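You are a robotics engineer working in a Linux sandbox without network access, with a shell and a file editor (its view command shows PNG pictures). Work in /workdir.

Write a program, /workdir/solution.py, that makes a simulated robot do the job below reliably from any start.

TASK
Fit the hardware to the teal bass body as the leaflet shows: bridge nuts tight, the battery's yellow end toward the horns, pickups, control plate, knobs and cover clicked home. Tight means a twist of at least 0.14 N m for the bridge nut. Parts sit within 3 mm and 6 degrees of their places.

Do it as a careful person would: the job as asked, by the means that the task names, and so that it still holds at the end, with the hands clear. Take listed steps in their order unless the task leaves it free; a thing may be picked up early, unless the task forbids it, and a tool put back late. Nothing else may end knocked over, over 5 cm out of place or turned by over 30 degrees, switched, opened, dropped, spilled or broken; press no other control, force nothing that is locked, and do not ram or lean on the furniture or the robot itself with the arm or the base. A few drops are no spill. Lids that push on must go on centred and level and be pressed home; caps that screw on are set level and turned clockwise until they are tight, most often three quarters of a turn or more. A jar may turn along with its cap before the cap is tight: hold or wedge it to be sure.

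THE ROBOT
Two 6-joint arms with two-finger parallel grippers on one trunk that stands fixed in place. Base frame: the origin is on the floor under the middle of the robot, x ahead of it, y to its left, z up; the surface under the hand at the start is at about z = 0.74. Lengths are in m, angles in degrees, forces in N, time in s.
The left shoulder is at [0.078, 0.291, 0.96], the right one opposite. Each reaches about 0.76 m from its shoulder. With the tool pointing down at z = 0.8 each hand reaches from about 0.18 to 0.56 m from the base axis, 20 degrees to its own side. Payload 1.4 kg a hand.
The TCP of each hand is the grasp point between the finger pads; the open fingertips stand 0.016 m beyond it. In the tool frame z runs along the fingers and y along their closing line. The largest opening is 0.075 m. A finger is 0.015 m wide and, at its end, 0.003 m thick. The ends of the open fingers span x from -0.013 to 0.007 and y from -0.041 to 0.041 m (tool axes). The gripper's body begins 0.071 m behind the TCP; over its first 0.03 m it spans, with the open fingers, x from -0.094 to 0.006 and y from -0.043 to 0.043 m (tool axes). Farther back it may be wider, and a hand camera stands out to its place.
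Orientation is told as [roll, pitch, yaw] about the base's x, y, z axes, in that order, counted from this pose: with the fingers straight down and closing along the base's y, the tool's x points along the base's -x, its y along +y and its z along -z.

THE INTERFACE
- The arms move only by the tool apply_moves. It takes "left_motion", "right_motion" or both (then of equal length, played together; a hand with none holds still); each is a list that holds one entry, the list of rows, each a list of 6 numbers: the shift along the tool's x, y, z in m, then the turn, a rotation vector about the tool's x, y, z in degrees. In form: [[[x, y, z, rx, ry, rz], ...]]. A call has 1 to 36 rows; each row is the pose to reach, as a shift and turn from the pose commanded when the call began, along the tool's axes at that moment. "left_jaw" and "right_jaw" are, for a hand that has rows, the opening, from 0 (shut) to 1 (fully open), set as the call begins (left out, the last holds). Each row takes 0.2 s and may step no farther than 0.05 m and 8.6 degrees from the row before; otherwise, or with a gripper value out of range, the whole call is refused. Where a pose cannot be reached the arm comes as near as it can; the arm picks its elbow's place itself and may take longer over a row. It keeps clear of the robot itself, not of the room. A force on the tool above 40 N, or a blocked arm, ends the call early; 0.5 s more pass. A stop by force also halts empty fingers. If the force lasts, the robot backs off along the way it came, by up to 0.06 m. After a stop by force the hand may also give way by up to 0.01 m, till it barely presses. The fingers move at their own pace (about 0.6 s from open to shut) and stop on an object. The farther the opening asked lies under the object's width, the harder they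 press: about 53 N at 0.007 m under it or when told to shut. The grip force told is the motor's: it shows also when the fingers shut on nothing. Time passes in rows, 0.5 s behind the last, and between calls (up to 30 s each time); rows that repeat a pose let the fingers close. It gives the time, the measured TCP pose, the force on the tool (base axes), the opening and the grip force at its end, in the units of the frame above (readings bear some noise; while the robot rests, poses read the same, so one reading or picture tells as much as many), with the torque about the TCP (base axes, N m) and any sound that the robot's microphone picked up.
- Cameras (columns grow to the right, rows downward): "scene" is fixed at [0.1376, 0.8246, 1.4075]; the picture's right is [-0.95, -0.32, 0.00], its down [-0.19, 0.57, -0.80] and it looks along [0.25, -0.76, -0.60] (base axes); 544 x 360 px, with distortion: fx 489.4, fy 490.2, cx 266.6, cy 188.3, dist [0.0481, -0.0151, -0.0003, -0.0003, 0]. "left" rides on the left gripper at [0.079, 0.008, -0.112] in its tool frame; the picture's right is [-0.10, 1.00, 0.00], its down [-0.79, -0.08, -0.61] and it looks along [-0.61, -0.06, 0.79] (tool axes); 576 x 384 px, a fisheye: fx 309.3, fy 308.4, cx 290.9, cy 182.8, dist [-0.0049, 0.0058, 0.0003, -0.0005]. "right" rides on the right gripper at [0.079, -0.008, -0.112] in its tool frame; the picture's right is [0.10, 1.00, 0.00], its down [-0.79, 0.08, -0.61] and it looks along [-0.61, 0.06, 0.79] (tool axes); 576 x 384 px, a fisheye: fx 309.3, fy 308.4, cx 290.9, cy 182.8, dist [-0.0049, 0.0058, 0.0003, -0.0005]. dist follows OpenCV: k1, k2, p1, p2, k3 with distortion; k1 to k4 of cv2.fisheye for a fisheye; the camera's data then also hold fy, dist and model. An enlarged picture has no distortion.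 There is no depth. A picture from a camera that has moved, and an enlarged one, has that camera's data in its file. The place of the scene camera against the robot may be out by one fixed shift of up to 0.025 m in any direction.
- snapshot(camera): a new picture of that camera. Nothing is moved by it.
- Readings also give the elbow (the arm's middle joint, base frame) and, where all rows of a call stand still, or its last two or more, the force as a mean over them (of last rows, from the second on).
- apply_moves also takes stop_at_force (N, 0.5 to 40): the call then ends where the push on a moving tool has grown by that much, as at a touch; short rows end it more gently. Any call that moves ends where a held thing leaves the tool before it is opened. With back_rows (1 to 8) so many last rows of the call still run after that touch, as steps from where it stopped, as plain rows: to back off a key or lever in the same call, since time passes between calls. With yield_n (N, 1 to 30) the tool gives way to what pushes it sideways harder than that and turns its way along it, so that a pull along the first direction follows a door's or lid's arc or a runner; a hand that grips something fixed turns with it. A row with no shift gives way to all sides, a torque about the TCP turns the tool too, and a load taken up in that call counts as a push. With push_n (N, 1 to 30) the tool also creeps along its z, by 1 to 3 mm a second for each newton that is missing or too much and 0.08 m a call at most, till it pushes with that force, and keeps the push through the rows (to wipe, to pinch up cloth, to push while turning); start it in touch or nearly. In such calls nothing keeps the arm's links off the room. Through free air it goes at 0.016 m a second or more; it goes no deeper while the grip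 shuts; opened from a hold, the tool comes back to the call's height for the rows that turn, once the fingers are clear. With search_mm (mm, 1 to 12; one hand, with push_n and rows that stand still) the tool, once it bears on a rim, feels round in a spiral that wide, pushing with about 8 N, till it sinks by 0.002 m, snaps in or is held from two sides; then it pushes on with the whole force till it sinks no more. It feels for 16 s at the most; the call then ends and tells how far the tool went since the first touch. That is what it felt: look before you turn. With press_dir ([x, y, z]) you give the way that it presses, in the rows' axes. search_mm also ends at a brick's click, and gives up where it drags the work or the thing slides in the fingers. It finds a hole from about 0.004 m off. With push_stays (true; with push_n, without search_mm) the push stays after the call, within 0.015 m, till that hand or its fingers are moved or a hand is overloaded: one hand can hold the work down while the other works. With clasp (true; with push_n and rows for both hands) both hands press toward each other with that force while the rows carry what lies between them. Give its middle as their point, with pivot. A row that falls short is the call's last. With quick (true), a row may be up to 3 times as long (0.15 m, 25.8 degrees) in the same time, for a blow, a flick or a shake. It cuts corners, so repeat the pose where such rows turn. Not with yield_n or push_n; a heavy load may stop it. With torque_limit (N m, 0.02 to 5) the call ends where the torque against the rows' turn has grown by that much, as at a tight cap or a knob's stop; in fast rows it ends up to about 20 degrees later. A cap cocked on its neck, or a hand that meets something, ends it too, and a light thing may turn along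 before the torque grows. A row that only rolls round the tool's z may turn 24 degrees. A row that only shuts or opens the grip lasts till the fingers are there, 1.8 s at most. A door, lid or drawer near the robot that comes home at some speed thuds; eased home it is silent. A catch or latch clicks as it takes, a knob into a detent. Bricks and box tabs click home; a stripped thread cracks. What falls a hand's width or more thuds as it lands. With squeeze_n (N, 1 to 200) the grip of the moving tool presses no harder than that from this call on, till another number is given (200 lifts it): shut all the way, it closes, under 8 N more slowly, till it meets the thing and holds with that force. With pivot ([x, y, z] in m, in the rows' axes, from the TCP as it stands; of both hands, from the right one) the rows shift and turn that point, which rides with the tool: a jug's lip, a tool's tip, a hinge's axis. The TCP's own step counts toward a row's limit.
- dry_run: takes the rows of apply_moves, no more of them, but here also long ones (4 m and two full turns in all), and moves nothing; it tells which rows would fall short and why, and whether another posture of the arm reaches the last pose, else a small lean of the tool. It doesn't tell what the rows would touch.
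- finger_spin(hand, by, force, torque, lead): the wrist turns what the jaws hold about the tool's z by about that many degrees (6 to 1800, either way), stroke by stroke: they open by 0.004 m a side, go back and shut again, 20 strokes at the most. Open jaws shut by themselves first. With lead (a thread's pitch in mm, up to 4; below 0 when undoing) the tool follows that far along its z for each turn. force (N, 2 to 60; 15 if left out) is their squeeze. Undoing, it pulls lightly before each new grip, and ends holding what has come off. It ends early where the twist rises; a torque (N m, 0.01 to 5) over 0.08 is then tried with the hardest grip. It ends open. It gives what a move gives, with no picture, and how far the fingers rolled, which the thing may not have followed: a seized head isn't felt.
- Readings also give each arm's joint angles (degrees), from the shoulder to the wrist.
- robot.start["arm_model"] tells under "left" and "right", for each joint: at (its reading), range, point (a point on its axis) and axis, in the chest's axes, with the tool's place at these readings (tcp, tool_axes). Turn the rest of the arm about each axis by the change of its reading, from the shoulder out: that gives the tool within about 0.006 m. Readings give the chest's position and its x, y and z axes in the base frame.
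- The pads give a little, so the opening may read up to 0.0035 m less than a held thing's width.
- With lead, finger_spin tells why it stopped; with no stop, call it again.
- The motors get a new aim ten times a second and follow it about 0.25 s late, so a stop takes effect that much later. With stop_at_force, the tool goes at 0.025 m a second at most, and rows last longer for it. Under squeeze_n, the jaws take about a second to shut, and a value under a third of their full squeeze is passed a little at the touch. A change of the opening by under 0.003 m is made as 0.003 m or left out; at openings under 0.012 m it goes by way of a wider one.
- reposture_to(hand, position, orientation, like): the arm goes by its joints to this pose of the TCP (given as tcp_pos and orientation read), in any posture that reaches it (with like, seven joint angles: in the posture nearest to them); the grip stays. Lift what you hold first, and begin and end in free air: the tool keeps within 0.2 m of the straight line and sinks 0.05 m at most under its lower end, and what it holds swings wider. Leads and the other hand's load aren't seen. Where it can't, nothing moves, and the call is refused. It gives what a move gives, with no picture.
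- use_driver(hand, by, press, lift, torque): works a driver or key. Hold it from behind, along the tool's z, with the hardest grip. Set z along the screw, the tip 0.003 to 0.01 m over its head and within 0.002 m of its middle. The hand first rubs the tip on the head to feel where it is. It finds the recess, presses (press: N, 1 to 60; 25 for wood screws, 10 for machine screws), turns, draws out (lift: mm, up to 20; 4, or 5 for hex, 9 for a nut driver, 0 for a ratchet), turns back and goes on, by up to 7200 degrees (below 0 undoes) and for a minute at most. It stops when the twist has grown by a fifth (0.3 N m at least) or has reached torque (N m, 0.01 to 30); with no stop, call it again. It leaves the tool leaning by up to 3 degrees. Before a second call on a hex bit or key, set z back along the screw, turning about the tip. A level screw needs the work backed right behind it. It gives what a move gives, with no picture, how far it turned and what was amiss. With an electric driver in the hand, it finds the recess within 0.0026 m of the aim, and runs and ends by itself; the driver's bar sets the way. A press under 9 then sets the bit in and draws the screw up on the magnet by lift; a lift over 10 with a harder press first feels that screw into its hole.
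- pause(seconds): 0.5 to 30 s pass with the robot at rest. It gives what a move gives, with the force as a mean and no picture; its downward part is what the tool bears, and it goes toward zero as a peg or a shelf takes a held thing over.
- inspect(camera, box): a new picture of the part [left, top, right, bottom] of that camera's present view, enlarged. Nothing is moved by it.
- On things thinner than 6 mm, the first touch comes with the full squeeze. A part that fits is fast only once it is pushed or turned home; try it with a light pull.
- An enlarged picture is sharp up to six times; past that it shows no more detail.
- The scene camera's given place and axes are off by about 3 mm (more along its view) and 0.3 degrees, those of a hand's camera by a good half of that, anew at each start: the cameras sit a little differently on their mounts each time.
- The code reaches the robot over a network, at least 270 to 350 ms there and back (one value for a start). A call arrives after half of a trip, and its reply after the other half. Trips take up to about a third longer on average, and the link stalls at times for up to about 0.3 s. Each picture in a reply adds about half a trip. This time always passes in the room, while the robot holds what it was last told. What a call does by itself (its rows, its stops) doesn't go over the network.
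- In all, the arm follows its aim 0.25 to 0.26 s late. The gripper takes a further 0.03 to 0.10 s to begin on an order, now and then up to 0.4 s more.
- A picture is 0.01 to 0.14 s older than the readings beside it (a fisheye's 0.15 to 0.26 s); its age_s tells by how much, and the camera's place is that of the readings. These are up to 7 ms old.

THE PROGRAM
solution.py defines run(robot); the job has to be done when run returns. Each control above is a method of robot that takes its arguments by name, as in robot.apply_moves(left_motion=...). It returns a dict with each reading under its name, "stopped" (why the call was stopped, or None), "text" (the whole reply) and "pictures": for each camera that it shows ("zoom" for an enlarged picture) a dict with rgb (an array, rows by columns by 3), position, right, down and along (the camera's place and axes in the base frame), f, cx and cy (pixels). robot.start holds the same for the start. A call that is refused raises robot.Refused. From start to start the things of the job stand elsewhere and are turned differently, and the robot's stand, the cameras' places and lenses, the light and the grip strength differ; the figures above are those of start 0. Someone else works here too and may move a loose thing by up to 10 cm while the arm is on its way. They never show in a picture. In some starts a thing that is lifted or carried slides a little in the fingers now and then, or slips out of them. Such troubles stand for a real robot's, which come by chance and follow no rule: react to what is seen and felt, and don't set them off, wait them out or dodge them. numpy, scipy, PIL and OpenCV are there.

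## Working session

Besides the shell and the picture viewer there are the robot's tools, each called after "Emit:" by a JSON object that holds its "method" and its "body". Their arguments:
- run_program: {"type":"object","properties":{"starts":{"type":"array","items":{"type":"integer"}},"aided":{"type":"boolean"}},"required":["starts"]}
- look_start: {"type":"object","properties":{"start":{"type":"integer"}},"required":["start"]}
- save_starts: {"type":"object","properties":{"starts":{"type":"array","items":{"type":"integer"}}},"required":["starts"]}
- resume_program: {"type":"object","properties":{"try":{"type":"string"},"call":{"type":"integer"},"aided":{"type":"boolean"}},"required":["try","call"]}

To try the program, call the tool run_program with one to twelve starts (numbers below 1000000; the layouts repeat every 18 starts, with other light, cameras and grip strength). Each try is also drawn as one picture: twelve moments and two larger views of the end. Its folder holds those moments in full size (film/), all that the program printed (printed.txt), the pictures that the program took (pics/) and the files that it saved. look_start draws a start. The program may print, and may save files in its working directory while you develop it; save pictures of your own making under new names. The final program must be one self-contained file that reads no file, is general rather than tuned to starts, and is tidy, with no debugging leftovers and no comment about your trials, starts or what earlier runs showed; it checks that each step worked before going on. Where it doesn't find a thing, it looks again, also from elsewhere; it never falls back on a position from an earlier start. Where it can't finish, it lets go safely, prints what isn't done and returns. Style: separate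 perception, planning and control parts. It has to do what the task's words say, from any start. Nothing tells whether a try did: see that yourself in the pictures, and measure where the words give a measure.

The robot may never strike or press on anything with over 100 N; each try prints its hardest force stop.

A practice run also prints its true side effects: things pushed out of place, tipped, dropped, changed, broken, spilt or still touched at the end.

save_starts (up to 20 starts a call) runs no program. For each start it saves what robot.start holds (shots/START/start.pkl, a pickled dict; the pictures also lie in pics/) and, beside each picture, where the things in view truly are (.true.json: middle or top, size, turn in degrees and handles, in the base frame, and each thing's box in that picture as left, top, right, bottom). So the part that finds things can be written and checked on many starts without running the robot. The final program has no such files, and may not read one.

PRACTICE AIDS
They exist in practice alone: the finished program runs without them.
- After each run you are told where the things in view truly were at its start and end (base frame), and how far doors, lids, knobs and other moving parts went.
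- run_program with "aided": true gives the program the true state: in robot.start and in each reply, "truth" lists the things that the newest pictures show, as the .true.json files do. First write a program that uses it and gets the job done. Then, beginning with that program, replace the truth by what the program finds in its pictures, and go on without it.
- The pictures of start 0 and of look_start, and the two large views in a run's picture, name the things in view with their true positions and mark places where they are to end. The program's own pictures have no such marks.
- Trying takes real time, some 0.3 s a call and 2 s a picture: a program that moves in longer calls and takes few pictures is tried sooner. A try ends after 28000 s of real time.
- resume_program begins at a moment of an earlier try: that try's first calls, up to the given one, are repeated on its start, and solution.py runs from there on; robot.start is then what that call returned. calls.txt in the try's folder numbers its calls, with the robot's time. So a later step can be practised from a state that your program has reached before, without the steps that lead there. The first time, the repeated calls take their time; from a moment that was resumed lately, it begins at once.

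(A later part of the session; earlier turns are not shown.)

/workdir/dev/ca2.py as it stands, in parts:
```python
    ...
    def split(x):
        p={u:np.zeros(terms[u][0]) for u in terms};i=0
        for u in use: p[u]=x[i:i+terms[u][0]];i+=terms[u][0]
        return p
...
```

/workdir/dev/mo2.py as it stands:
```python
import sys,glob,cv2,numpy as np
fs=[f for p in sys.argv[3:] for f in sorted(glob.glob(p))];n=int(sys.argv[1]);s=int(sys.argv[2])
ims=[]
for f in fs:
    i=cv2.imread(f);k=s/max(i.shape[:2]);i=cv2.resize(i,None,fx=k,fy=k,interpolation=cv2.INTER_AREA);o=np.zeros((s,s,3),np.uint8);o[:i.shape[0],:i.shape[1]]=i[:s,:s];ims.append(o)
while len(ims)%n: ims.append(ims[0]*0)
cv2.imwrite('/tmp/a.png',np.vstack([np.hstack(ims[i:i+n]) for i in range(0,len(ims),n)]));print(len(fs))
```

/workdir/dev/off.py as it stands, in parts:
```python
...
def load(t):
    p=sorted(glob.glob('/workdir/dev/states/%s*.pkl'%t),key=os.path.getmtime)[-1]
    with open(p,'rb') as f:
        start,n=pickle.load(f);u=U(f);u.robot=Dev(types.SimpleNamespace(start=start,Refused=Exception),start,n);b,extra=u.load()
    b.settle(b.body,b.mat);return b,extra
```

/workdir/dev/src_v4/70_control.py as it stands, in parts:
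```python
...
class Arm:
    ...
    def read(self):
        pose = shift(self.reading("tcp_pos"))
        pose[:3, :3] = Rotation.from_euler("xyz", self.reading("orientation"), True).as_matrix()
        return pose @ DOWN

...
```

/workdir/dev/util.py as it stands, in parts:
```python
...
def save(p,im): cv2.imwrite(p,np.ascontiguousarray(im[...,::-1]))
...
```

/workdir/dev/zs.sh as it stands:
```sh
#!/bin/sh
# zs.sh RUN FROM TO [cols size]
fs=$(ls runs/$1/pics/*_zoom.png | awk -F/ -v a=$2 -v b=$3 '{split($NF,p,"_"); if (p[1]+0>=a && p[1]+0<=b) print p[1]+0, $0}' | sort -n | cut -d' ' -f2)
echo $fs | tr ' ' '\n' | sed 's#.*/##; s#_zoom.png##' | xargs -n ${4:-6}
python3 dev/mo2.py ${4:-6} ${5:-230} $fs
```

```bash
cd /workdir; cat src/80_handling.py
```

```text
# ======================================================================================
# Control: taking parts, setting them down and putting them in
# ======================================================================================

STROKE_STEP, HOP, HOME, CLICK_FORCES = 5, 0.005, 0.0018, (10, 18, 26, 33)


def nearest_twin(kind, seat, pose):
    """The seat, turned as the part may be so that it is nearest to this pose."""
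    if kind.round:
        return shift(seat[:3, 3]) @ swing(pose[:3, 2], seat[:3, 2]) @ spin(pose)
    return min(seat @ kind.twins, key=lambda twin: gap(twin, pose)[1])


class Hold:
    """A part between an arm's fingers; the grip is its pose in the tool's frame.

    The grip is known to within the play (mm). The bias is how far touches have found the part to
    be from where the pictures show it.
    """

    def __init__(self, arm, part, grip, carry):
        self.arm, self.part, self.kind, self.rough = arm, part, part.kind, carry.rough
        self.width = arm.opening if carry.rough else carry.width
        self.way_back = replace(carry, place=arm.tool, grasp=inverse(grip), rest=part.pose)
        self.play, self.bias = 1.2, np.zeros(3)
        self.set_grip(grip)

    def set_grip(self, grip):
        shape = self.kind.shape
        self.grip, self.arm.load = grip, apply(grip, np.vstack([shape.hull, shape.skin[::4]]))

    @property
    def pose(self):
        return self.arm.tool @ self.grip

    @property
    def firm(self):
        least = max(0.005, self.width / 3) if self.rough else self.width - 0.0045
        return least < self.arm.opening < self.width + 0.003

    def gauge(self, higher, most):
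        """A touch tells that the part is so much higher than thought, along the camera's sight."""
        ray = unit(self.grip[:3, 3] - self.arm.lens.eye)
        move = ray * np.clip(higher / (self.arm.tool[2, :3] @ ray), -most, most)
        self.bias = self.bias + move
        self.set_grip(shift(move) @ self.grip)
        if np.linalg.norm(self.bias) > 0.0085:
            raise Trouble(f"the {self.kind.name} does not come down on the rim of its seat")

    def tool_for(self, pose):
        return pose @ inverse(self.grip)

    def check(self):
        if not self.firm:
            raise Trouble(f"the {self.kind.name} is not in the fingers as it should be")

    def refit(self, view, blockers=()):
        """See how the part sits in the fingers."""
        self.check()
        tool = self.arm.tool
        seen = tool @ shift(-self.bias) @ self.grip
        fit = fit_held(self.kind, seen, tool, -upward(tool), view, self.play, blockers)
        if fit.support < 0.25:
            raise Trouble(f"the {self.kind.name} does not show in the fingers")
        self.set_grip(shift(self.bias) @ inverse(tool) @ fit.pose)
        self.play = 0.3
        return fit

    def look(self):
        """Make sure of the part in the fingers, unless it is pinched or behind the platform."""
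        self.check()
        eye, hull = apply(self.arm.tool, self.arm.lens.eye), apply(self.pose, self.kind.shape.hull)
        if not (self.rough or PLATFORM.hides(eye, hull, 0.003).mean() > 0.2):
            self.refit(self.arm.enlarge(hull, 0.012))

    def lower(self, pose, beyond):
        """Go down gently to this pose of the part, and so much farther as far as it can."""
        self.arm.glide(self.tool_for(shift(0, 0, -beyond) @ pose), stride=0.003, bearing=True)
        self.check()

    def release(self, spare, carried=True):
        """Stop pressing and open the fingers by that much."""
        self.arm.load = None
        self.arm.relax()
        self.arm.set_jaw(self.width + spare, 3)
        if carried:
            self.part.pose = self.pose


class Fitter:
    """Brings one part after another to its seat."""

    def __init__(self, bench):
        self.bench, self.hold, self.stance = bench, None, None

    def plan(self, part, seat):
        """The next carry; the clutter counts for less if there is no safe way otherwise."""
        bench, best, least = self.bench, None, np.inf
        arms = {hand: arm.kinematics for hand, arm in bench.arms.items()}
        for doubted, risk in ((0, 0), (0.005, 1), (0.015, 4), (1, 6)):
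            terrain = bench.room_for(part, doubted)
            for rough in (False, True):
                if least > 5 + risk:
                    carry = (plan_pinch(terrain, arms, part, bench.rng) if rough
                             else plan_carry(terrain, arms, part, seat))
                    if carry and carry.risk + risk + 2 * rough < least:
                        best, least = carry, carry.risk + risk + 2 * rough
        drag = plan_drag(bench.room_for(part, 0.005), arms, part) if least > 7 else None
        return drag if drag and drag.risk < least else best

    def sight(self, arm, part):
        """The pose of a loose part as the hand over it sees it."""
        kind, view = part.kind, arm.enlarge(part.hull, 0.014)
        flat = gap(flattened(kind, part.pose), np.eye(4))[1] < 3
        prior = doubt((4, 4, 1.2), (0.7, 0.7, 5) if flat else (3, 3, 5))
        blockers = [(self.bench.terrain([part], 1), np.eye(4), 0.0)]
        fit = max((fit_part(kind, part.pose, view, prior, spans + (2, 1.5, 1, 0.7), part.centre,
                            blockers) for spans in ((3,), (7, 5, 3))), key=lambda fit: fit.support)
        if fit.support < 0.4:
            part.studied = False
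            raise Trouble(f"the {kind.name} does not lie as it did")
        return fit.pose

    def come_over(self, part, move):
        """Bring the hand close over a part; returns its arm and the move's pick as now seen."""
        bench, self.stance = self.bench, move.pick
        arm, terrain = bench.use(move.hand), bench.terrain(doubted=0.015)
        over = approach(terrain, arm.kinematics, move.pick, move.opening)
        top = layers(part.hull[:, :2], part.hull[:, 2].max())
        aside = vantage(terrain, arm.kinematics, arm.lens, over, top, bench.rng)
        arm.go(terrain, *((over, move.opening) if aside is None else (aside, OPEN)), 0.008)
        seen = self.sight(arm, part)
        if part.kind.round:
            seen = nearest_twin(part.kind, seen, part.pose)
        tool, part.pose = seen @ inverse(part.pose) @ move.pick, seen
        if aside is not None:
            arm.go(terrain, approach(terrain, arm.kinematics, tool, move.opening), move.opening,
                   0.008)
        tips = finger_points(tool[None], FINGER_END, move.opening)[0, :, 2].min()
        above = hovering(tool, max(part.hull[:, 2].max() - tips + 0.005, 0.022))
        arm.glide(above)
        arm.settle_at(above, 0.0012, 2)
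        return arm, tool

    def drag(self, part, drag):
        """Slide a part along under the tips of the closed fingers."""
        arm, tool = self.come_over(part, drag)
        self.bench.shunned.append(tool)
        arm.set_jaw(0)
        arm.glide(hovering(tool, -0.003), stride=0.004, bearing=True)
        start, part.studied = arm.tool, False
        moves = shift(np.outer(np.linspace(0, 1, 12), drag.move))
        points = apply(moves, apply(tool @ inverse(drag.pick), drag.point)[None])[:, 0]
        arm.bear_down(start, points[0], 3)
        arm.follow(arm.kinematics.pressing(moves @ start, points, 3), 0.004, bearing=True)
        arm.relax()
        part.pose = shift((arm.tool - start)[:3, 3] * [1, 1, 0]) @ part.pose
        arm.rise(HOVER)

    def take(self, part, carry):
        """Close the fingers on a part, lift it and see how it sits in them."""
        arm, tool = self.come_over(part, carry)
        arm.descend(tool)
        grip = inverse(arm.tool) @ tool @ inverse(carry.grasp)
        arm.set_jaw(0, 3, 200 * part.kind.size + 4 if carry.rough else 200)
        grip = shift(0, -apply(grip, carry.grasp[:3, 3])[1], 0) @ grip
        self.hold, part.studied = Hold(arm, part, grip, carry), False
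        self.hold.check()
        self.bench.loose.remove(part)
        arm.rise(HOVER + 0.005)
        self.hold.look()

    def let_go(self, spare, note):
        hold, self.hold = self.hold, None
        hold.release(spare)
        note(hold.part)
        hold.arm.rise(HOVER)

    def set_down(self, carry):
        """Put the held part where the carry ends, so that it comes to lie as planned."""
        bench, hold, arm, self.stance = self.bench, self.hold, self.hold.arm, carry.place
        pose = carry.place @ inverse(carry.grasp)
        tool = hold.tool_for(nearest_twin(hold.kind, pose, carry.place @ hold.grip))
        arm.go(bench.terrain(doubted=0.015), arm.kinematics.solve(hovering(tool)), None, 0.008)
        with suppress(Trouble):
            hold.look()
        hold.check()
        pose = nearest_twin(hold.kind, pose, hold.pose)
        arm.settle_at(hold.tool_for(shift(0, 0, 0.008) @ pose), 0.002, 2)
        for beyond in (0.005, 0.009):
            hold.lower(pose, beyond)
            if (pose - hold.pose)[2, 3] < beyond - 0.003:
                break
        self.let_go(WIDE, bench.loose.append)
        part, ground = hold.part, apply(carry.rest, hold.kind.shape.hull)[:, 2].min()
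        toppled = part.kind.turn_between(part.pose, carry.rest) > 45
        part.pose = carry.rest if toppled else lay_down(
            part.kind, flattened(part.kind, part.pose) @ spin(part.pose),
            np.r_[part.centre[:2], ground])
        part.studied = not (carry.rough or toppled)

    def see_seat(self, view, kind, number, hidden=()):
        """Where a seat truly is: by the body with all its parts, then by what it is cut into."""
        bench, pivot = self.bench, (self.bench.body @ kind.seat(number))[:3, 3]
        others = [part for part in bench.fitted if part is not bench.seated(kind, number)]
        placed = [(part.kind.shape, part.kind.seat(part.number)) for part in others]
        hidden = [*hidden, *((part.kind.shape, part.pose, 2 * MM) for part in bench.fitted
                             if part not in others)]
        whole = fit_assembly(view, bench.body, placed, pivot, hidden)
        if whole.support < 0.33:
            raise Trouble(f"the seat of the {kind.name} does not show")
        if whole.support > 0.45 and gap(level(whole.pose, BODY_TOP), bench.body)[0] > 0.002:
            bench.settle(whole.pose, bench.mat)
        bearer, place = (kind.host.shape, kind.host.seat(0)) if kind.host else (BODY, np.eye(4))
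        hidden += [(shape, whole.pose @ pose, MM) for shape, pose in placed if shape is not bearer]
        hidden += [(BODY_BLOCK, whole.pose, -0.5 * MM)] * (bearer is not BODY)
        fit = fit_shape(bearer, whole.pose @ place, [view], doubt((0.7, 0.7, 0.4), (0.2, 0.2, 0.5)),
                        (1.5, 1, 0.7, 0.5), pivot, hidden)
        return (fit.pose @ inverse(place) if fit.support > 0.4 else whole.pose) @ kind.seat(number)

    def aim(self, number):
        """The seat, as one picture shows it together with the held part."""
        hold, kind = self.hold, self.hold.kind
        seat = self.bench.body @ kind.seat(number)
        view = hold.arm.enlarge(np.vstack([apply(pose, kind.shape.hull)
                                           for pose in (seat, hold.pose)]), 0.028)
        hold.refit(view, [(BODY_BLOCK, self.bench.body, 0.0)]
                   + [(part.kind.shape, part.pose, 0.5 * MM) for part in self.bench.fitted])
        seat = self.see_seat(view, kind, number, [(kind.shape, hold.pose, MM)])
        return nearest_twin(kind, seat, hold.pose)

    def come_to_seat(self, carry, number):
        """Bring the held part close over its seat; returns the seat as seen from there."""
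        bench, hold, arm, kind = self.bench, self.hold, self.hold.arm, self.hold.kind
        seat = nearest_twin(kind, bench.body @ kind.seat(number), carry.place @ hold.grip)
        terrain, entry = bench.terrain(doubted=0.015), kind.entry * MM
        tool = hold.tool_for(shift(0, 0, entry) @ seat)
        arm.go(terrain, approach(terrain, arm.kinematics, tool, arm.opening, arm.load, 0.012), None,
               0.008)
        seat = self.aim(number)
        height = (hold.pose - seat)[2, 3]
        if height > entry + 0.017:
            arm.settle_at(hold.tool_for(shift(0, 0, height) @ seat), 0.001, 3)
        arm.settle_at(hold.tool_for(shift(0, 0, entry + HOP + MM) @ seat), 0.0004, 3)
        return self.aim(number)

    def hook_on(self, seat):
        """Tip the held cover over a corner of its box, draw it snug there and lay it level."""
        hold, arm, touching = self.hold, self.hold.arm, 4.4
        corners = hooking_corners(self.bench.terrain(doubted=1), arm.kinematics, seat, hold.grip,
                                  arm.opening)
        for corner in np.tile(corners, (2, 1)):
            arm.settle_at(hold.tool_for(hooked(seat, corner, 5, 13)), 0.001, 3)
            hold.lower(hooked(seat, corner, 5, touching), 0.007)
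            hold.gauge((hooked(seat, corner, 5, touching) - hold.pose)[2, 3], 0.005)
            way = [hold.tool_for(hooked(seat, corner, *step))
                   for step in ((4, 3), (-5, 3), (-5, 3, 0), (-4, -2, 0))]
            arm.glide(*way, stride=0.002, sweep=1.5, bearing=True)
            arm.bear_down(arm.tool, seat[:3, 3], 4.5)
            if (hold.pose - seat)[2, 3] < 0.004:
                return seat
            arm.rise(HOP + 0.006)
            seat = self.aim(0)
        return self.hop_in(seat, 0)

    def hop_in(self, seat, number):
        """Hop the held part onto its seat until it sinks in; returns the seat as last seen.

        A small part is first set down beside the way in, to feel how high the rim holds it.
        """
        hold, arm, kind = self.hold, self.hold.arm, self.hold.kind
        entry, caught, drift, rim = kind.entry * MM, kind.caught * MM, np.zeros(3), np.inf
        for attempt in range(20):
            feeling = kind.beside is not None and attempt % 6 == 0
            aside = (0.0055 * (arm.tool if kind.round else seat)[:3, :3] @ kind.beside if feeling
                     else 0.5 * MM * np.sqrt(max(attempt - 3, 0)) * turn(Z, 137 * attempt)[:3, 0])
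            arm.settle_at(hold.tool_for(shift(aside + (entry + HOP) * Z) @ seat),
                          0.001 if feeling else 0.0004, 3)
            hold.lower(shift(aside - drift + entry * Z) @ seat, 0.003)
            arm.bear_down(arm.tool, apply(hold.pose, kind.middle), 4.5)
            landed = (hold.pose - seat)[:3, 3] - aside
            seat = self.aim(number)
            seen, felt = entry - (hold.pose - seat)[2, 3], rim - arm.tool[2, 3]
            if feeling or kind.beside is None and seen < caught:
                hold.gauge(seen, 0.009 if feeling else 0.003)
                rim = arm.tool[2, 3]
            elif seen > caught / 2 and felt > caught:
                return seat
            drift += 0.4 * landed * [1, 1, 0] * (not feeling)
            arm.rise(HOP + MM + max(entry - (hold.pose - seat)[2, 3], 0))
        raise Trouble(f"the {kind.name} does not enter its seat")

    def press(self, arm, tool, point, forces, play=np.inf):
        """Press with growing force until a click is heard; tells whether it was.

        If the tool stays above its pose by more than the play, the part is perched on something.
        """
        link, snaps, perched = self.bench.link, self.bench.link.snaps, False
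        with suppress(Trouble):
            for force in forces:
                stopped = arm.bear_down(tool, point, force)["stopped"]
                perched = (arm.tool - tool)[2, 3] > play and link.snaps == snaps
                if stopped or perched or link.snaps > snaps:
                    break
        arm.relax()
        if perched:
            raise Trouble("the part does not go down into its seat")
        return link.snaps > snaps

    def insert(self, carry, number):
        """Put the held part into its seat, as deep as the fingers can take it, and let go."""
        bench, hold, arm, kind = self.bench, self.hold, self.hold.arm, self.hold.kind
        snaps, self.stance, hold.part.number = bench.link.snaps, carry.place, number
        seat = self.come_to_seat(carry, number)
        seat = self.hook_on(seat) if kind is COVER else self.hop_in(seat, number)
        pose = shift(0, 0, (seat - hold.pose)[2, 3] + 0.006 * (kind is NUT)) @ hold.pose
        tool, point = hold.tool_for(pose), apply(pose, kind.middle)
        if kind is NUT or hand_fits(bench.room_for(hold.part, 1), tool[None],
                                    hold.width + RELEASE)[0]:
            hold.lower(pose, 0.004)
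            self.press(arm, tool, point, *((CLICK_FORCES, 0.0028) if kind.clicks else ((4,),)))
        else:
            hold.lower(shift(0, 0, kind.let_go * MM) @ pose, 0.0)
        hold.part.fast = kind is not NUT and (bench.link.snaps > snaps or not kind.clicks)
        self.let_go(RELEASE + MM, bench.seat)

    def see_fitted(self, view, part):
        """How far above its seat a view shows a fitted part; None if it does not show it there."""
        kind, bench = part.kind, self.bench
        seat = self.see_seat(view, kind, part.number)
        body = seat @ inverse(kind.seat(part.number))
        blockers = [(BODY_BLOCK, body, 0.0)] + [
            (other.kind.shape, body @ inverse(bench.body) @ other.pose, 0.0)
            for other in bench.fitted if other is not part]
        fits = [fit_shape(kind.shape, shift(0, 0, height) @ seat, [view],
                          doubt((0.4, 0.4, 3), (1.5, 1.5, 0.7)), (2.5, 2, 1.5, 1, 0.7, 0.5),
                          blockers=blockers) for height in np.arange(0, kind.entry, 3.5) * MM]
        fit = max(fits, key=lambda fit: fit.support - np.interp(
            (fit.pose - seat)[2, 3], (-0.003, -0.002, 0, 0.02), (0.2, 0, 0, 0.12)))
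        colour = colour_match(view, kind, fit.pose, blockers, BODY_TOP + 0.003)
        there = (fit.support > 0.45 and fit.length > kind.size
                 and colour > (0.6 if kind is COVER else 0.25)
                 and (kind is not SADDLE or markedness(view, kind, fit.pose) > 0.1))
        return (fit.pose - seat)[2, 3] if there else None

    def measure(self, arm, part):
        """How far above its seat a fitted part stands, seen by this arm or else from elsewhere.

        A part that should be home by now is given a second look if it does not seem so.
        """
        bench, views, heights = self.bench, [], []
        while len(views) < 3 and len(heights) <= part.fast and min(heights, default=1) > HOME:
            if views or arm is None or angle(apply(arm.tool, arm.lens.eye) - part.centre, Z) < 16:
                arm = bench.look_at(part.centre, part.kind.size, views)
            arm.back_off(bench.terrain(doubted=1), 0.003)
            if arm.opening < OPEN - 0.003:
                arm.set_jaw(OPEN)
            views.append(arm.enlarge(part.hull, 0.028))
            height = self.see_fitted(views[-1], part)
            heights += [] if height is None else [height]
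        if not heights:
            bench.loosen(part)
            raise Trouble(f"the {part.kind.name} is not in its seat")
        return min(heights)

    def push_home(self, part):
        """Press on a part that lies in its seat with the tips of the closed fingers."""
        bench, kind = self.bench, part.kind
        terrain = bench.terrain(doubted=1)
        points = apply(part.pose, [(x, 0, 0) for x in ((-0.02, 0.02) if kind is PLATE else (0,))])
        points[:, 2] = terrain.height(points)
        (tools, points), costs = fingertips_at(points), {}
        for hand, arm in bench.arms.items():
            costs[hand] = stance_costs(terrain, arm.kinematics, shift(0, 0, 0.004) @ tools, 0.0)
            fits = np.isfinite(costs[hand])
            costs[hand][fits] += 5 * ~can_press(arm.kinematics, tools[fits], points[fits])
        hand = min(HANDS, key=lambda hand: costs[hand].min())
        best = costs[hand].argmin()
        if not np.isfinite(costs[hand][best]):
            raise Trouble(f"no way to press the {kind.name}")
        arm, tool, point = bench.use(hand), tools[best], points[best]
        bench.shunned.append(tool)
        arm.go(terrain, arm.kinematics.solve(hovering(tool, 0.025)), 0.0, 0.006)
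        arm.settle_at(hovering(tool, 0.008), 0.001, 3)
        arm.glide(hovering(tool, -0.003), stride=0.003, bearing=True)
        part.fast |= self.press(arm, tool, point, CLICK_FORCES if kind.clicks else (8,))
        arm.rise(HOVER)
        return arm

    def turning_ways(self, part, arm, terrain):
        """The tool's poses along the best clockwise stroke on a nut, and how far it turns."""
        best, step = (0, None), STROKE_STEP
        for tilt in np.arange(-30, 46, 7.5):
            tools = (shift(part.pose[:3, 3] + 0.011 * Z) @ turn(Z, -np.arange(0, 720, step))
                     @ turn(Y, tilt) @ DOWN @ shift(0, 0, 0.003 - TIP))
            q = arm.kinematics.solve(tools)
            fits = np.isfinite(stance_costs(terrain, arm.kinematics, tools, 0.0237 + 0.008))
            fits[1:] &= np.abs(np.diff(q, axis=0)).max(1) < 3 * step
            for first in np.flatnonzero(fits[:len(fits) // 2]):
                count = np.cumprod(fits[first:first + 44]).sum()
                if step * (count - 1) - abs(tilt) > best[0]:
                    best = (step * (count - 1) - abs(tilt), tools[first:first + count])
        return best

    def tighten(self, part, height, torque=0.3):
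        """Screw a nut down its stud, stroke by stroke, until it takes that twist."""
        bench, width = self.bench, 0.0237
        terrain = bench.terrain([part], 1)
        ways = {hand: self.turning_ways(part, arm, terrain) for hand, arm in bench.arms.items()}
        hand = max(HANDS, key=lambda hand: ways[hand][0])
        if ways[hand][0] < 15:
            raise Trouble("no room to turn the bridge nut")
        arm, way = bench.use(hand), ways[hand][1]
        arm.go(bench.terrain(doubted=1), arm.kinematics.solve(hovering(way[len(way) // 2])), OPEN,
               0.006)
        view = arm.enlarge(part.hull, 0.028)
        way = shift((self.see_seat(view, NUT, part.number) - part.pose)[:3, 3]) @ way
        arm.set_jaw(width + 0.008)
        arm.settle_at(shift(0, 0, height + 0.018) @ way[len(way) // 2], 0.001, 2)
        back = way[len(way) // 2::-1]
        turned = 0.0
        while turned < 10 * 360:
            lift = shift(0, 0, max(height - turned / 360 * MM, 0))
            arm.follow(arm.kinematics.solve(lift @ back), sweep=8)
            arm.settle_at(lift @ way[0], 0.001, 2)
            arm.set_jaw(0, 3)
            if not 0.019 < arm.opening < 0.026:
                raise Trouble("the bridge nut is not between the fingers")
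            before = arm.reading("ft_torque")[2]
            reply = arm.follow(arm.kinematics.solve(lift @ way), sweep=6, bearing=True,
                               torque_limit=torque)
            tight = reply["stopped"] and self.wring(arm, part, before, torque) > 0.7 * torque
            reached = np.argmin([gap(arm.tool, tool)[1] for tool in way])
            arm.relax()
            arm.set_jaw(width + 0.008)
            if tight:
                part.fast = True
                arm.rise(HOVER)
                return arm
            turned, back = turned + max(reached * STROKE_STEP, 30), way[reached::-1]
        raise Trouble("the bridge nut does not get tight")

    def wring(self, arm, part, before, torque):
        """Turn a gripped nut on by a few degrees, up to that twist; returns the twist felt."""
        start, felt = arm.tool, []
        for degrees in np.arange(2, 15, 1.5):
            tool = shift(part.centre) @ turn(Z, -degrees) @ shift(-part.centre) @ start
            arm.glide(tool, bearing=True, settle=3)
            felt.append(arm.reading("ft_torque")[2] - before)
            if min(felt[-2:]) > torque:
                break
        return np.sort(felt)[-2:].mean()

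    def bring(self, kind, number):
        """Put a loose part into that seat, by as many carries as it takes; returns the last arm."""
        bench = self.bench
        part = bench.seek(kind)
        for _ in range(6):
            if not (part.studied or bench.study(part)):
                raise Trouble(f"the {kind.name} is not where it was")
            carry = self.plan(part, bench.body @ kind.seat(number))
            if not carry:
                raise Trouble(f"no way to take the {kind.name} to its seat")
            if isinstance(carry, Drag):
                self.drag(part, carry)
                continue
            self.take(part, carry)
            if carry.rest is None:
                self.insert(carry, number)
                return bench.arms[carry.hand]
            self.set_down(carry)
        raise Trouble(f"the {kind.name} does not come to lie as it is needed")

    def fit(self, kind, number):
        """Fill a seat, or go on with the part that is in it, and see that the part is home."""
        arm = None if self.bench.seated(kind, number) else self.bring(kind, number)
        part = self.bench.seated(kind, number)
        height = self.measure(arm, part)
        for _ in range(5):
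            if height > HOME or not part.fast:
                arm = self.tighten(part, height) if kind is NUT else self.push_home(part)
                height = self.measure(arm, part)
        part.home = height <= HOME
        if not part.home:
            raise Trouble(f"the {kind.name} does not go home")
        if not part.fast:
            print(f"The {kind.name} is pressed home, but it was not heard to click.")

    def recover(self):
        """After a mishap: put back what is still held, and get both hands open and clear."""
        bench, hold = self.bench, self.hold
        if self.stance is not None:
            bench.shunned.append(self.stance)
        if hold and hold.firm:
            if hold.part in bench.loose:
                bench.loose.remove(hold.part)
            with suppress(*MISHAPS):
                hold.arm.relax()
                hold.arm.back_off(bench.terrain(doubted=1))
                self.set_down(hold.way_back)
                hold.part.studied = False
        if self.hold:
            self.give_up()
        for arm in bench.arms.values():
            with suppress(Trouble):
                arm.relax()
                arm.back_off(bench.terrain(doubted=0.015))
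        self.stance = None

    def give_up(self):
        """Open the fingers where they are, after lowering what they may still hold."""
        bench, hold, arm = self.bench, self.hold, self.hold.arm
        self.hold, taken, held = None, hold.part not in bench.loose, arm.opening > 0.004
        if taken and held:
            hull = apply(hold.pose, hold.kind.shape.hull)
            drop = (hull[:, 2] - bench.terrain(doubted=1).height(hull).clip(TABLE_TOP)).min()
            with suppress(Trouble):
                arm.glide(shift(0, 0, -max(drop, 0)) @ arm.tool, stride=0.006, bearing=True)
        hold.release(max(arm.opening - hold.width, 0) + WIDE, taken)
        if taken and bench.over_seat(hold.part):
            bench.seat(hold.part)
        elif taken:
            (bench.loosen if held else bench.lose)(hold.part)
```

```bash
cd /workdir; export OMP_NUM_THREADS=1; sh dev/zs.sh 063_start183 140 262 7 185; python3 - <<'E'
import glob,re
fs=sorted(glob.glob('runs/063_start183/pics/*.png'),key=lambda f:int(f.split('/')[-1].split('_')[0]))
print([f.split('/')[-1] for f in fs if 140<=int(f.split('/')[-1].split('_')[0])<=320])
E
```

```text
140 142 146 149 153 160 162
166 172 184 186 190 194 199
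209 214 217 229 231 234 238
242 254 257 260
25
['140_zoom.png', '142_zoom.png', '146_zoom.png', '147_right.png', '149_zoom.png', '150_right.png', '153_zoom.png', '160_zoom.png', '162_zoom.png', '166_zoom.png', '172_zoom.png', '184_zoom.png', '186_zoom.png', '187_right.png', '190_zoom.png', '191_right.png', '194_zoom.png', '195_right.png', '199_zoom.png', '209_zoom.png', '210_right.png', '214_zoom.png', '215_right.png', '217_zoom.png', '218_right.png', '222_right.png', '224_right.png', '227_right.png', '229_zoom.png', '231_zoom.png', '232_right.png', '234_zoom.png', '235_right.png', '238_zoom.png', '239_right.png', '242_zoom.png', '254_zoom.png', '255_right.png', '257_zoom.png', '258_right.png', '260_zoom.png', '261_right.png', '266_right.png', '268_right.png', '270_zoom.png', '273_zoom.png', '274_right.png', '277_zoom.png', '278_right.png', '280_zoom.png', '281_right.png', '286_zoom.png', '297_zoom.png', '298_right.png', '300_zoom.png', '301_right.png', '304_zoom.png', '305_right.png', '308_zoom.png', '309_right.png', '312_zoom.png']
```

View /tmp/a.png

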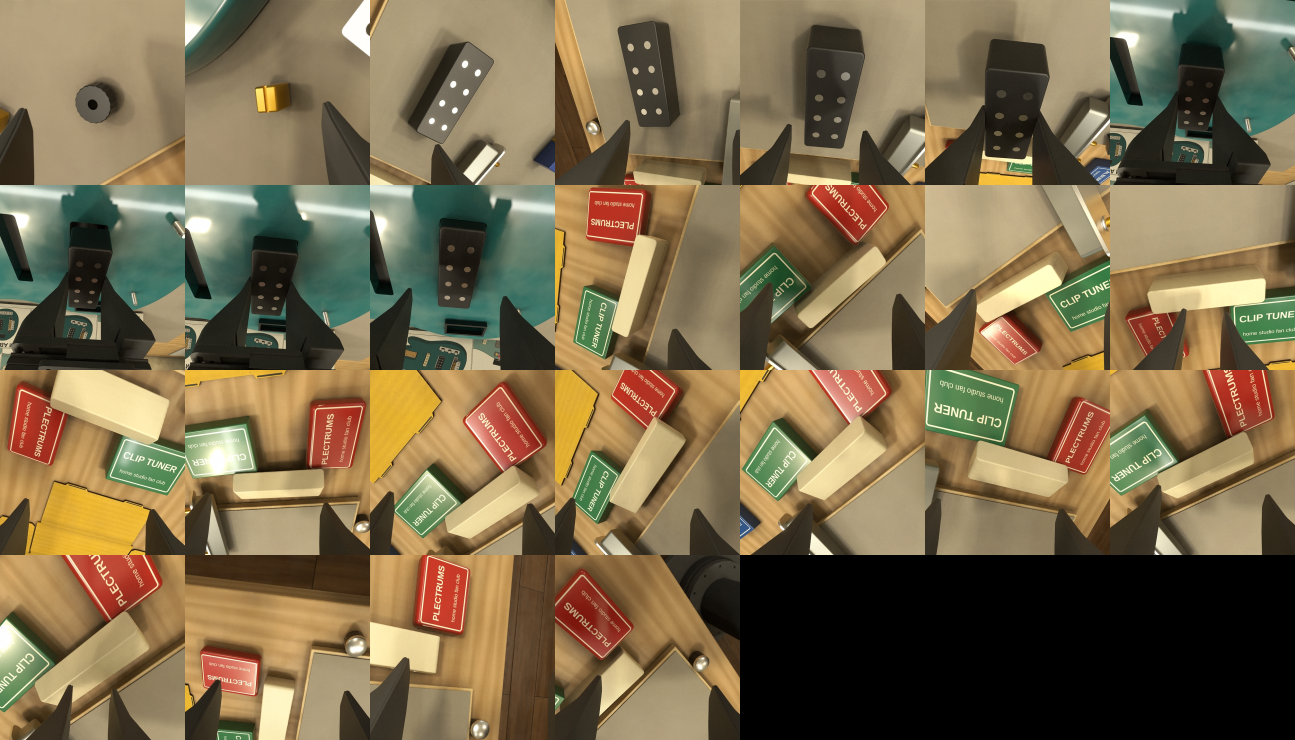

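```bash
cd /workdir; export OMP_NUM_THREADS=1; sh dev/zs.sh 063_start183 262 372 7 185; grep -n "def plan_drag" -A62 src/64_grasps.py
```

```text
270 273 277 280 286 297 300
304 308 312 324 327 330 334
351 354 358 366 368
19
402:def plan_drag(terrain, arms, part):
403-    """The best drag of a part over even ground to where it can be taken."""
404-    kind, best = part.kind, None
405-    tops = part.centre + 0.004 * np.array([0 * X, X, -X, Y, -Y])
406-    tops[:, 2] = Terrain.flat(0).plus([(kind.shape, part.pose)]).height(tops)
407-    tools, tops = fingertips_at(tops[tops[:, 2] > part.centre[2]])
408-    stances = {hand: stance_costs(terrain, arm, shift(0, 0, MM) @ tools, Drag.opening)
409-               + np.linalg.norm((tops - part.centre)[:, :2], axis=1) / 0.004
410-               for hand, arm in arms.items()}
411-    skin, floor = apply(part.pose, kind.shape.skin), part.hull[:, 2].min()
412-    sunk = np.maximum(terrain.height(skin) - skin[:, 2], 0)
413-    for direction in turns(16)[:, :3, 0]:
414-        for length in np.arange(0.005, 0.121, 0.005):
415-            move = length * direction
416-            ring = part.centre + move + layers(circle(0.012, sides=8), 0)
417-            if ((terrain.height(skin + move) - skin[:, 2] > sunk.max() + 0.002).any()
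418-                    or (terrain.height(ring) < floor - 0.003).any()):
419-                break
420-            if round(length / 0.005) not in (3, 6, 10, 16, 24):
421-                continue
422-            moved = Part(kind, lay_down(kind, flattened(kind, part.pose) @ spin(part.pose),
423-                                        np.r_[(part.centre + move)[:2], floor]))
424-            after = min(pick_stances(terrain, arm, moved)[0].min() for arm in arms.values())
425-            for hand, costs in stances.items():
426-                keep = np.flatnonzero(np.isfinite(costs) & np.isfinite(after))
427-                ways = shift(np.outer((0.33, 0.67, 1), move) + MM * Z)[:, None] @ tools[keep]
428-                risks = np.maximum(stance_costs(terrain, arms[hand], ways, 0.0).max(0), costs[keep])
429-                risks += after + 3 + length / 0.1
430-                if len(keep) and risks.min() < (best.risk if best else np.inf):
431-                    k = keep[risks.argmin()]
432-                    best = Drag(risks.min(), hand, tools[k], tops[k], move)
433-    return best
```

View /tmp/a.png

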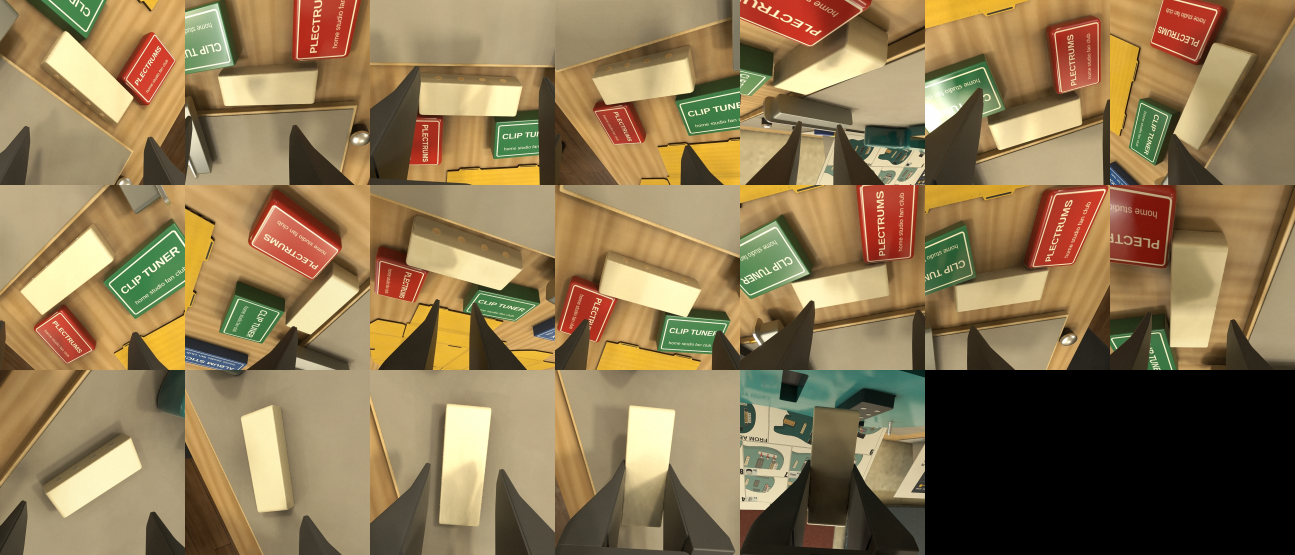

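```bash
cd /workdir; export OMP_NUM_THREADS=1; cat > /tmp/endv.py <<'E'
import glob, json, numpy as np, cv2
from PIL import Image, ImageDraw
# body middle and turn at the end (from the practice report)
B={173:(.493,-.073,-90),174:(.443,.026,-90),175:(.446,-.08,-94),176:(.357,-.069,-90),177:(.343,-.024,-90),178:(.443,-.023,-90),179:(.331,.072,-89),180:(.443,.027,-90),181:(.493,-.124,-90),182:(.343,-.023,-90),183:(.443,-.023,-90),184:(.399,.079,-93)}
C={173:(.591,0),174:(.541,.1),175:(.548,-.013),176:(.456,.004),177:(.441,.05),178:(.54,.051),179:(.428,.147),180:(.541,.1),181:(.591,-.05),182:(.441,.05),183:(.541,.05),184:(.5,.148)}
tiles=[]
for s in B:
    fs=sorted(glob.glob(f'runs/063_start{s}/pics/*_zoom.png'),key=lambda f:int(f.split('/')[-1].split('_')[0]))
    c=np.r_[C[s],.795]; cand=[]
    for f in fs[-40:]:
        j=json.load(open(f[:-4]+'.json')); j=j.get('camera',j)
        p=np.array(j['position']); al=np.array(j['along']); d=c-p
        if np.degrees(np.arccos(d@al/np.linalg.norm(d)))<9: cand.append((f,j))
    rows=[]
    for f,j in cand:
        im=np.array(Image.open(f).convert('RGB')); p=np.array(j['position'])
        R=np.array([j['right'],j['down'],j['along']])
        u,v=np.meshgrid(np.linspace(.05,-.05,150),np.linspace(.04,-.04,120))
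        P=np.stack([c[0]+v,c[1]+u,np.full_like(u,c[2])],-1)-p; q=P@R.T
        mx=(j['f']*q[...,0]/q[...,2]+j['cx']).astype('f4'); my=(j['f']*q[...,1]/q[...,2]+j['cy']).astype('f4')
        t=Image.fromarray(cv2.remap(im,mx,my,cv2.INTER_LINEAR)); ImageDraw.Draw(t).text((2,2),f"{s} {f.split('/')[-1][:-9]}",fill=(255,0,255))
        rows.append(np.array(t))
    rows=rows[-8:]; rows=[np.zeros_like(rows[0])]*(8-len(rows))+rows
    tiles.append(np.hstack(rows))
Image.fromarray(np.vstack(tiles)).save('/tmp/b.png')
E
python3 /tmp/endv.py; python3 - <<'E'
from PIL import Image
import glob
im=Image.new('RGB',(4*400,3*265))
for k,s in enumerate(range(173,185)):
    f=Image.open(f'/workdir/runs/063_start{s}/film.png').convert('RGB')
    w,h=f.size
    im.paste(f.crop((0,600,640,h)).resize((400,265)),(k%4*400,k//4*265))
im.save('/tmp/c.png')
E
```

```text
Traceback (most recent call last):
  File "/tmp/endv.py", line 23, in <module>
    rows=rows[-8:]; rows=[np.zeros_like(rows[0])]*(8-len(rows))+rows
                                        ~~~~^^^
IndexError: list index out of range
```

View /tmp/b.png

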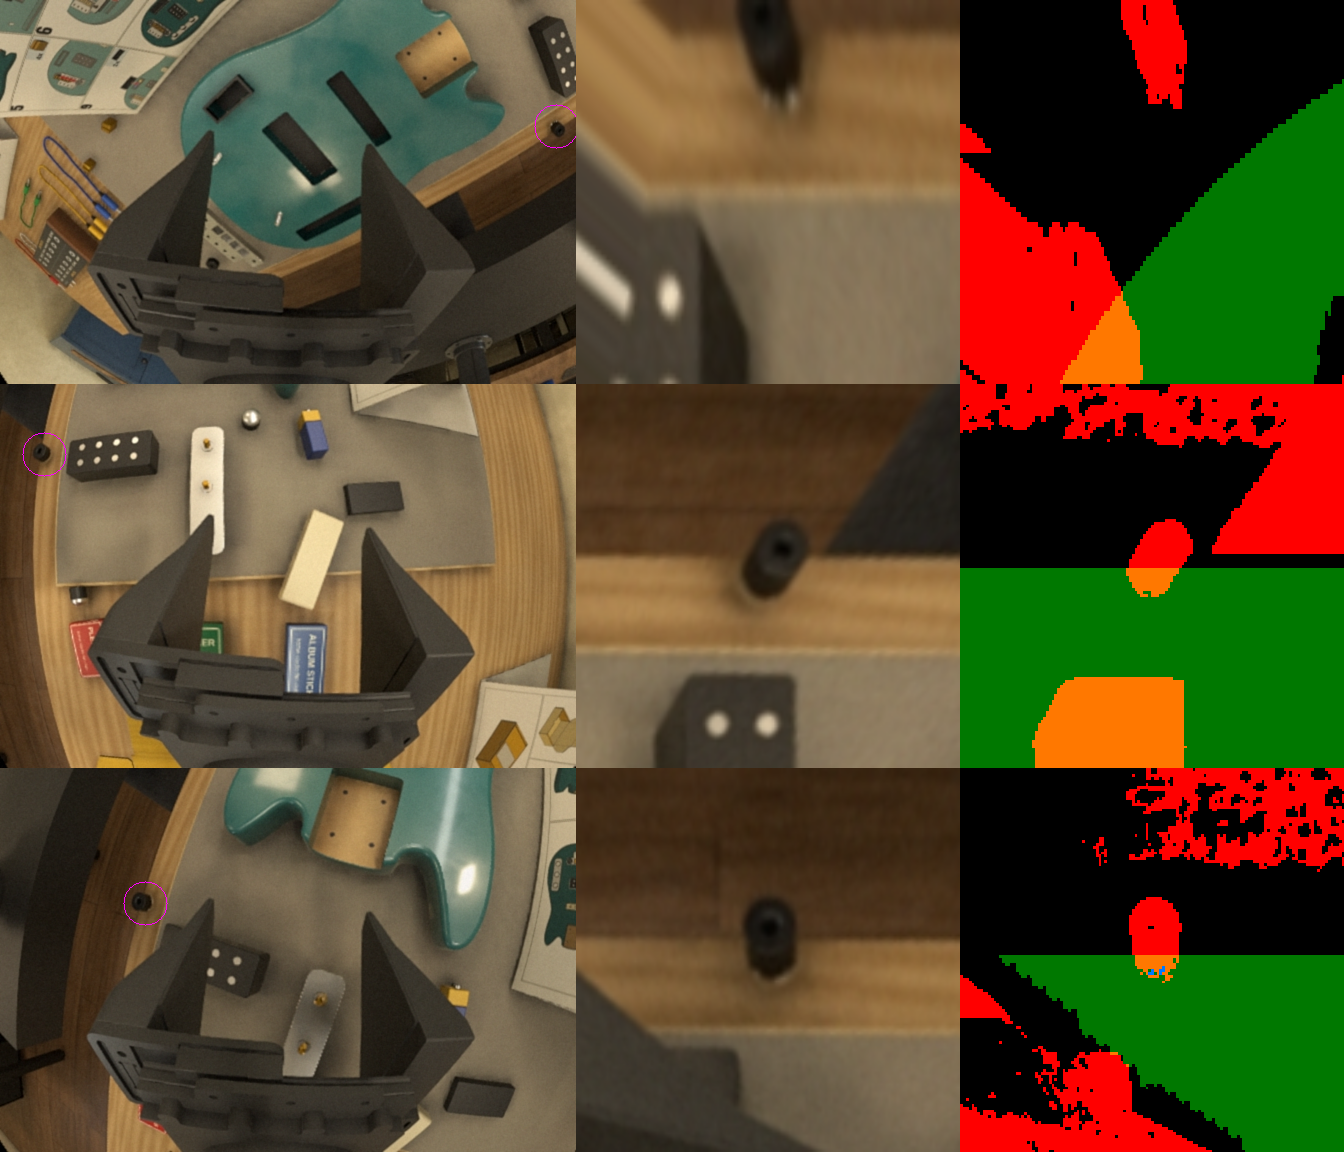

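View /tmp/c.png

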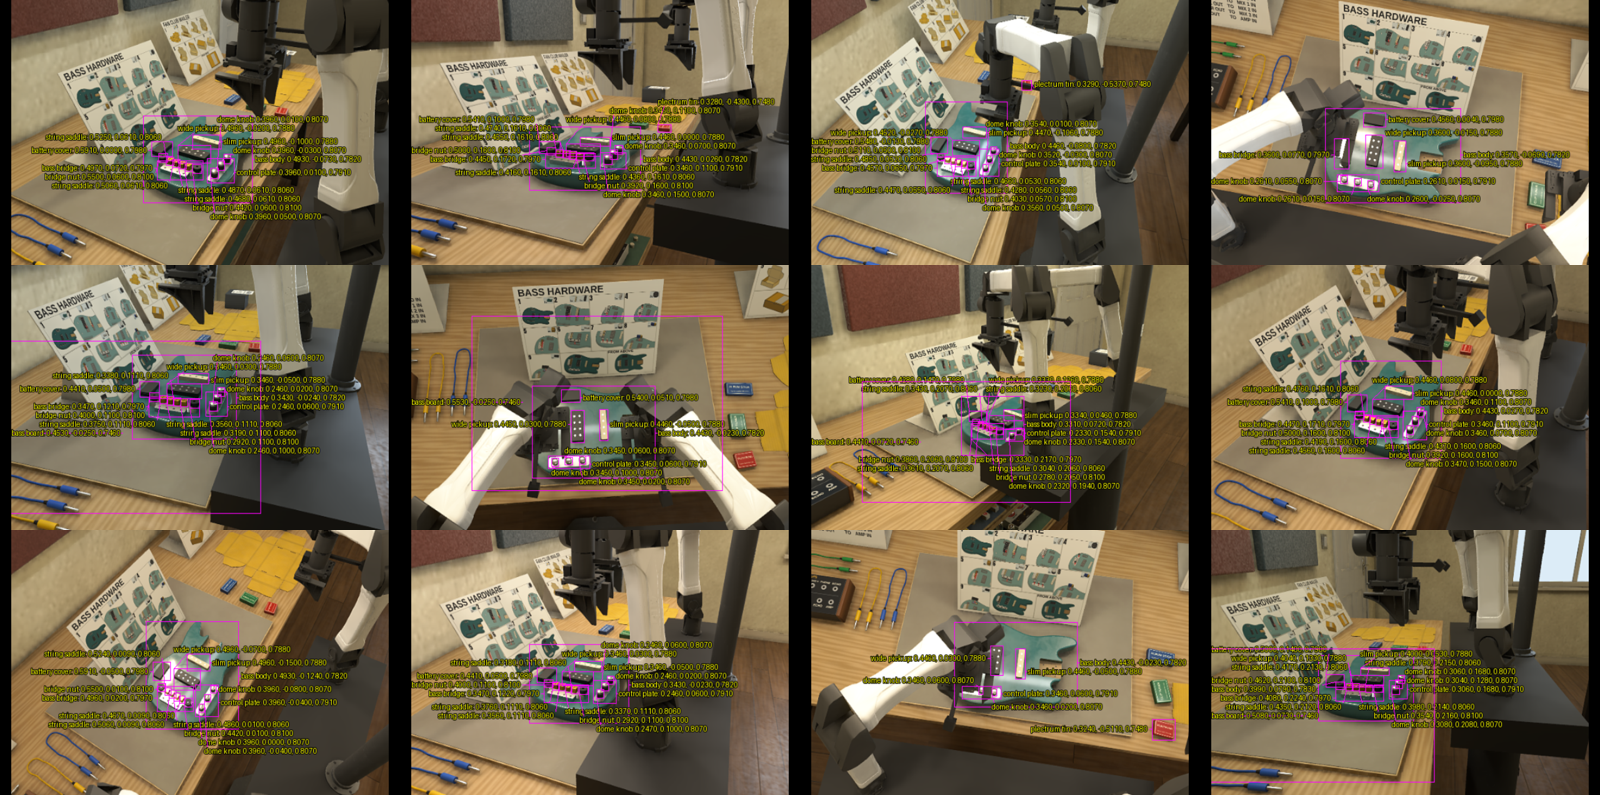

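```bash
cd /workdir; export OMP_NUM_THREADS=1; f=$(ls runs/063_start174/pics/*_zoom.json | sort -t/ -k4 -n | tail -1); cat $f; echo; ls runs/063_start174/pics/*_zoom.png | sort -t/ -k4 -n | tail -30 | xargs -n1 basename | xargs; cat dev/sl1.py
```

```text
{"position": [0.3744, 0.21, 1.0222], "right": [0.4859, 0.8717, 0.0632], "down": [0.5924, -0.3817, 0.7095], "along": [0.6427, -0.3072, -0.7019], "f": 1451.9, "cx": 355.6, "cy": 750.3, "age_s": 0.158}
1042_zoom.png 1049_zoom.png 1061_zoom.png 1066_zoom.png 1069_zoom.png 1074_zoom.png 1080_zoom.png 1082_zoom.png 1092_zoom.png 1098_zoom.png 1101_zoom.png 1104_zoom.png 1110_zoom.png 1117_zoom.png 1125_zoom.png 1130_zoom.png 1134_zoom.png 1138_zoom.png 1141_zoom.png 1147_zoom.png 1149_zoom.png 1158_zoom.png 1163_zoom.png 1165_zoom.png 1169_zoom.png 1187_zoom.png 1189_zoom.png 1191_zoom.png 1193_zoom.png 1195_zoom.png
from st import *
run='062_start173';b=state('123.3');arm=b.arms['right']
def zoom(name,hand='right'):
    d=json.load(open(f'/workdir/runs/{run}/pics/{name}.json'));d['rgb']=cv2.imread(f'/workdir/runs/{run}/pics/{name}.png')[...,::-1].copy()
    arm=b.arms[hand];v=View(d);told=inverse(arm.mount)@arm.lens.pose
    v.hand,v.read,v.white=hand,v.pose@inverse(told),arm.white;v.local=arm.lens.pose
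    q=arm.kinematics.ideal.solve(v.read);v.pose=arm.kinematics.forward(q+arm.kinematics.error(q))@v.local
    v.blockers=[(shape,inverse(v.local)@pose) for shape,pose in hand_solids(OPEN)];return v
print('white137',arm.white)
vs=[load_view(b,run,n) for n in snaps(run,42,64)];arm.white=mat_colour(vs,b.body);print('white',arm.white)
c=np.array([.382,-.442,.762]);T=b.terrain([],1)
if sys.argv[0].endswith('sl1.py'):
  for f in sorted(glob.glob(f'/workdir/runs/{run}/pics/*zoom.png')):
    n=os.path.basename(f)[:-4]
    if int(n[:3])<90: continue
    try: v=zoom(n)
    except Exception as e: continue
    if not np.isfinite(v.pose).all() or not v.shows(c[None],80)[0] or np.linalg.norm(v.eye-c)>.3: continue
    g=Ground(v,b.mat,b.body,b.brink);ps=[p for p in g.blobs([]) if np.linalg.norm(p.point-c)<.06]
    r=recognise(SLIM_PICKUP,[v],c,.015,T)
    light,warm,green=tones(v,apply(r.poses[0],SLIM_PICKUP.shape.faces(apply(inverse(r.poses[0]),v.eye))[0]))
    print(n,'sup %.2f col %.2f ev %.2f'%(r.support,r.colour,r.evidence/SLIM_PICKUP.size),(apply(r.pose,SLIM_PICKUP.middle)*1e3).round(),np.percentile([light,warm,green],[20,50,80],axis=1).T.round(2).tolist(),[(p.sort,int(p.length*1e3),(p.point[:2]*1e3).round().tolist()) for p in ps],flush=True)
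```

```bash
cd /workdir; export OMP_NUM_THREADS=1; python3 - <<'E'
s=open('/tmp/endv.py').read()
s=s.replace("if np.degrees(np.arccos(d@al/np.linalg.norm(d)))<9: cand.append((f,j))",
"q=np.array([j['right'],j['down'],j['along']])@d; w,h=Image.open(f).size; x,y=j['f']*q[0]/q[2]+j['cx'],j['f']*q[1]/q[2]+j['cy']\n        if q[2]>0 and .15*w<x<.85*w and .15*h<y<.85*h: cand.append((f,j))")
s=s.replace("rows=rows[-8:]; rows=[np.zeros_like(rows[0])]*(8-len(rows))+rows","rows=rows[-10:]; rows=[np.zeros((120,150,3),'u1')]*(10-len(rows))+rows")
open('/tmp/endv.py','w').write(s)
E
rm /tmp/b.png; python3 /tmp/endv.py
```

```text
(no output)
```

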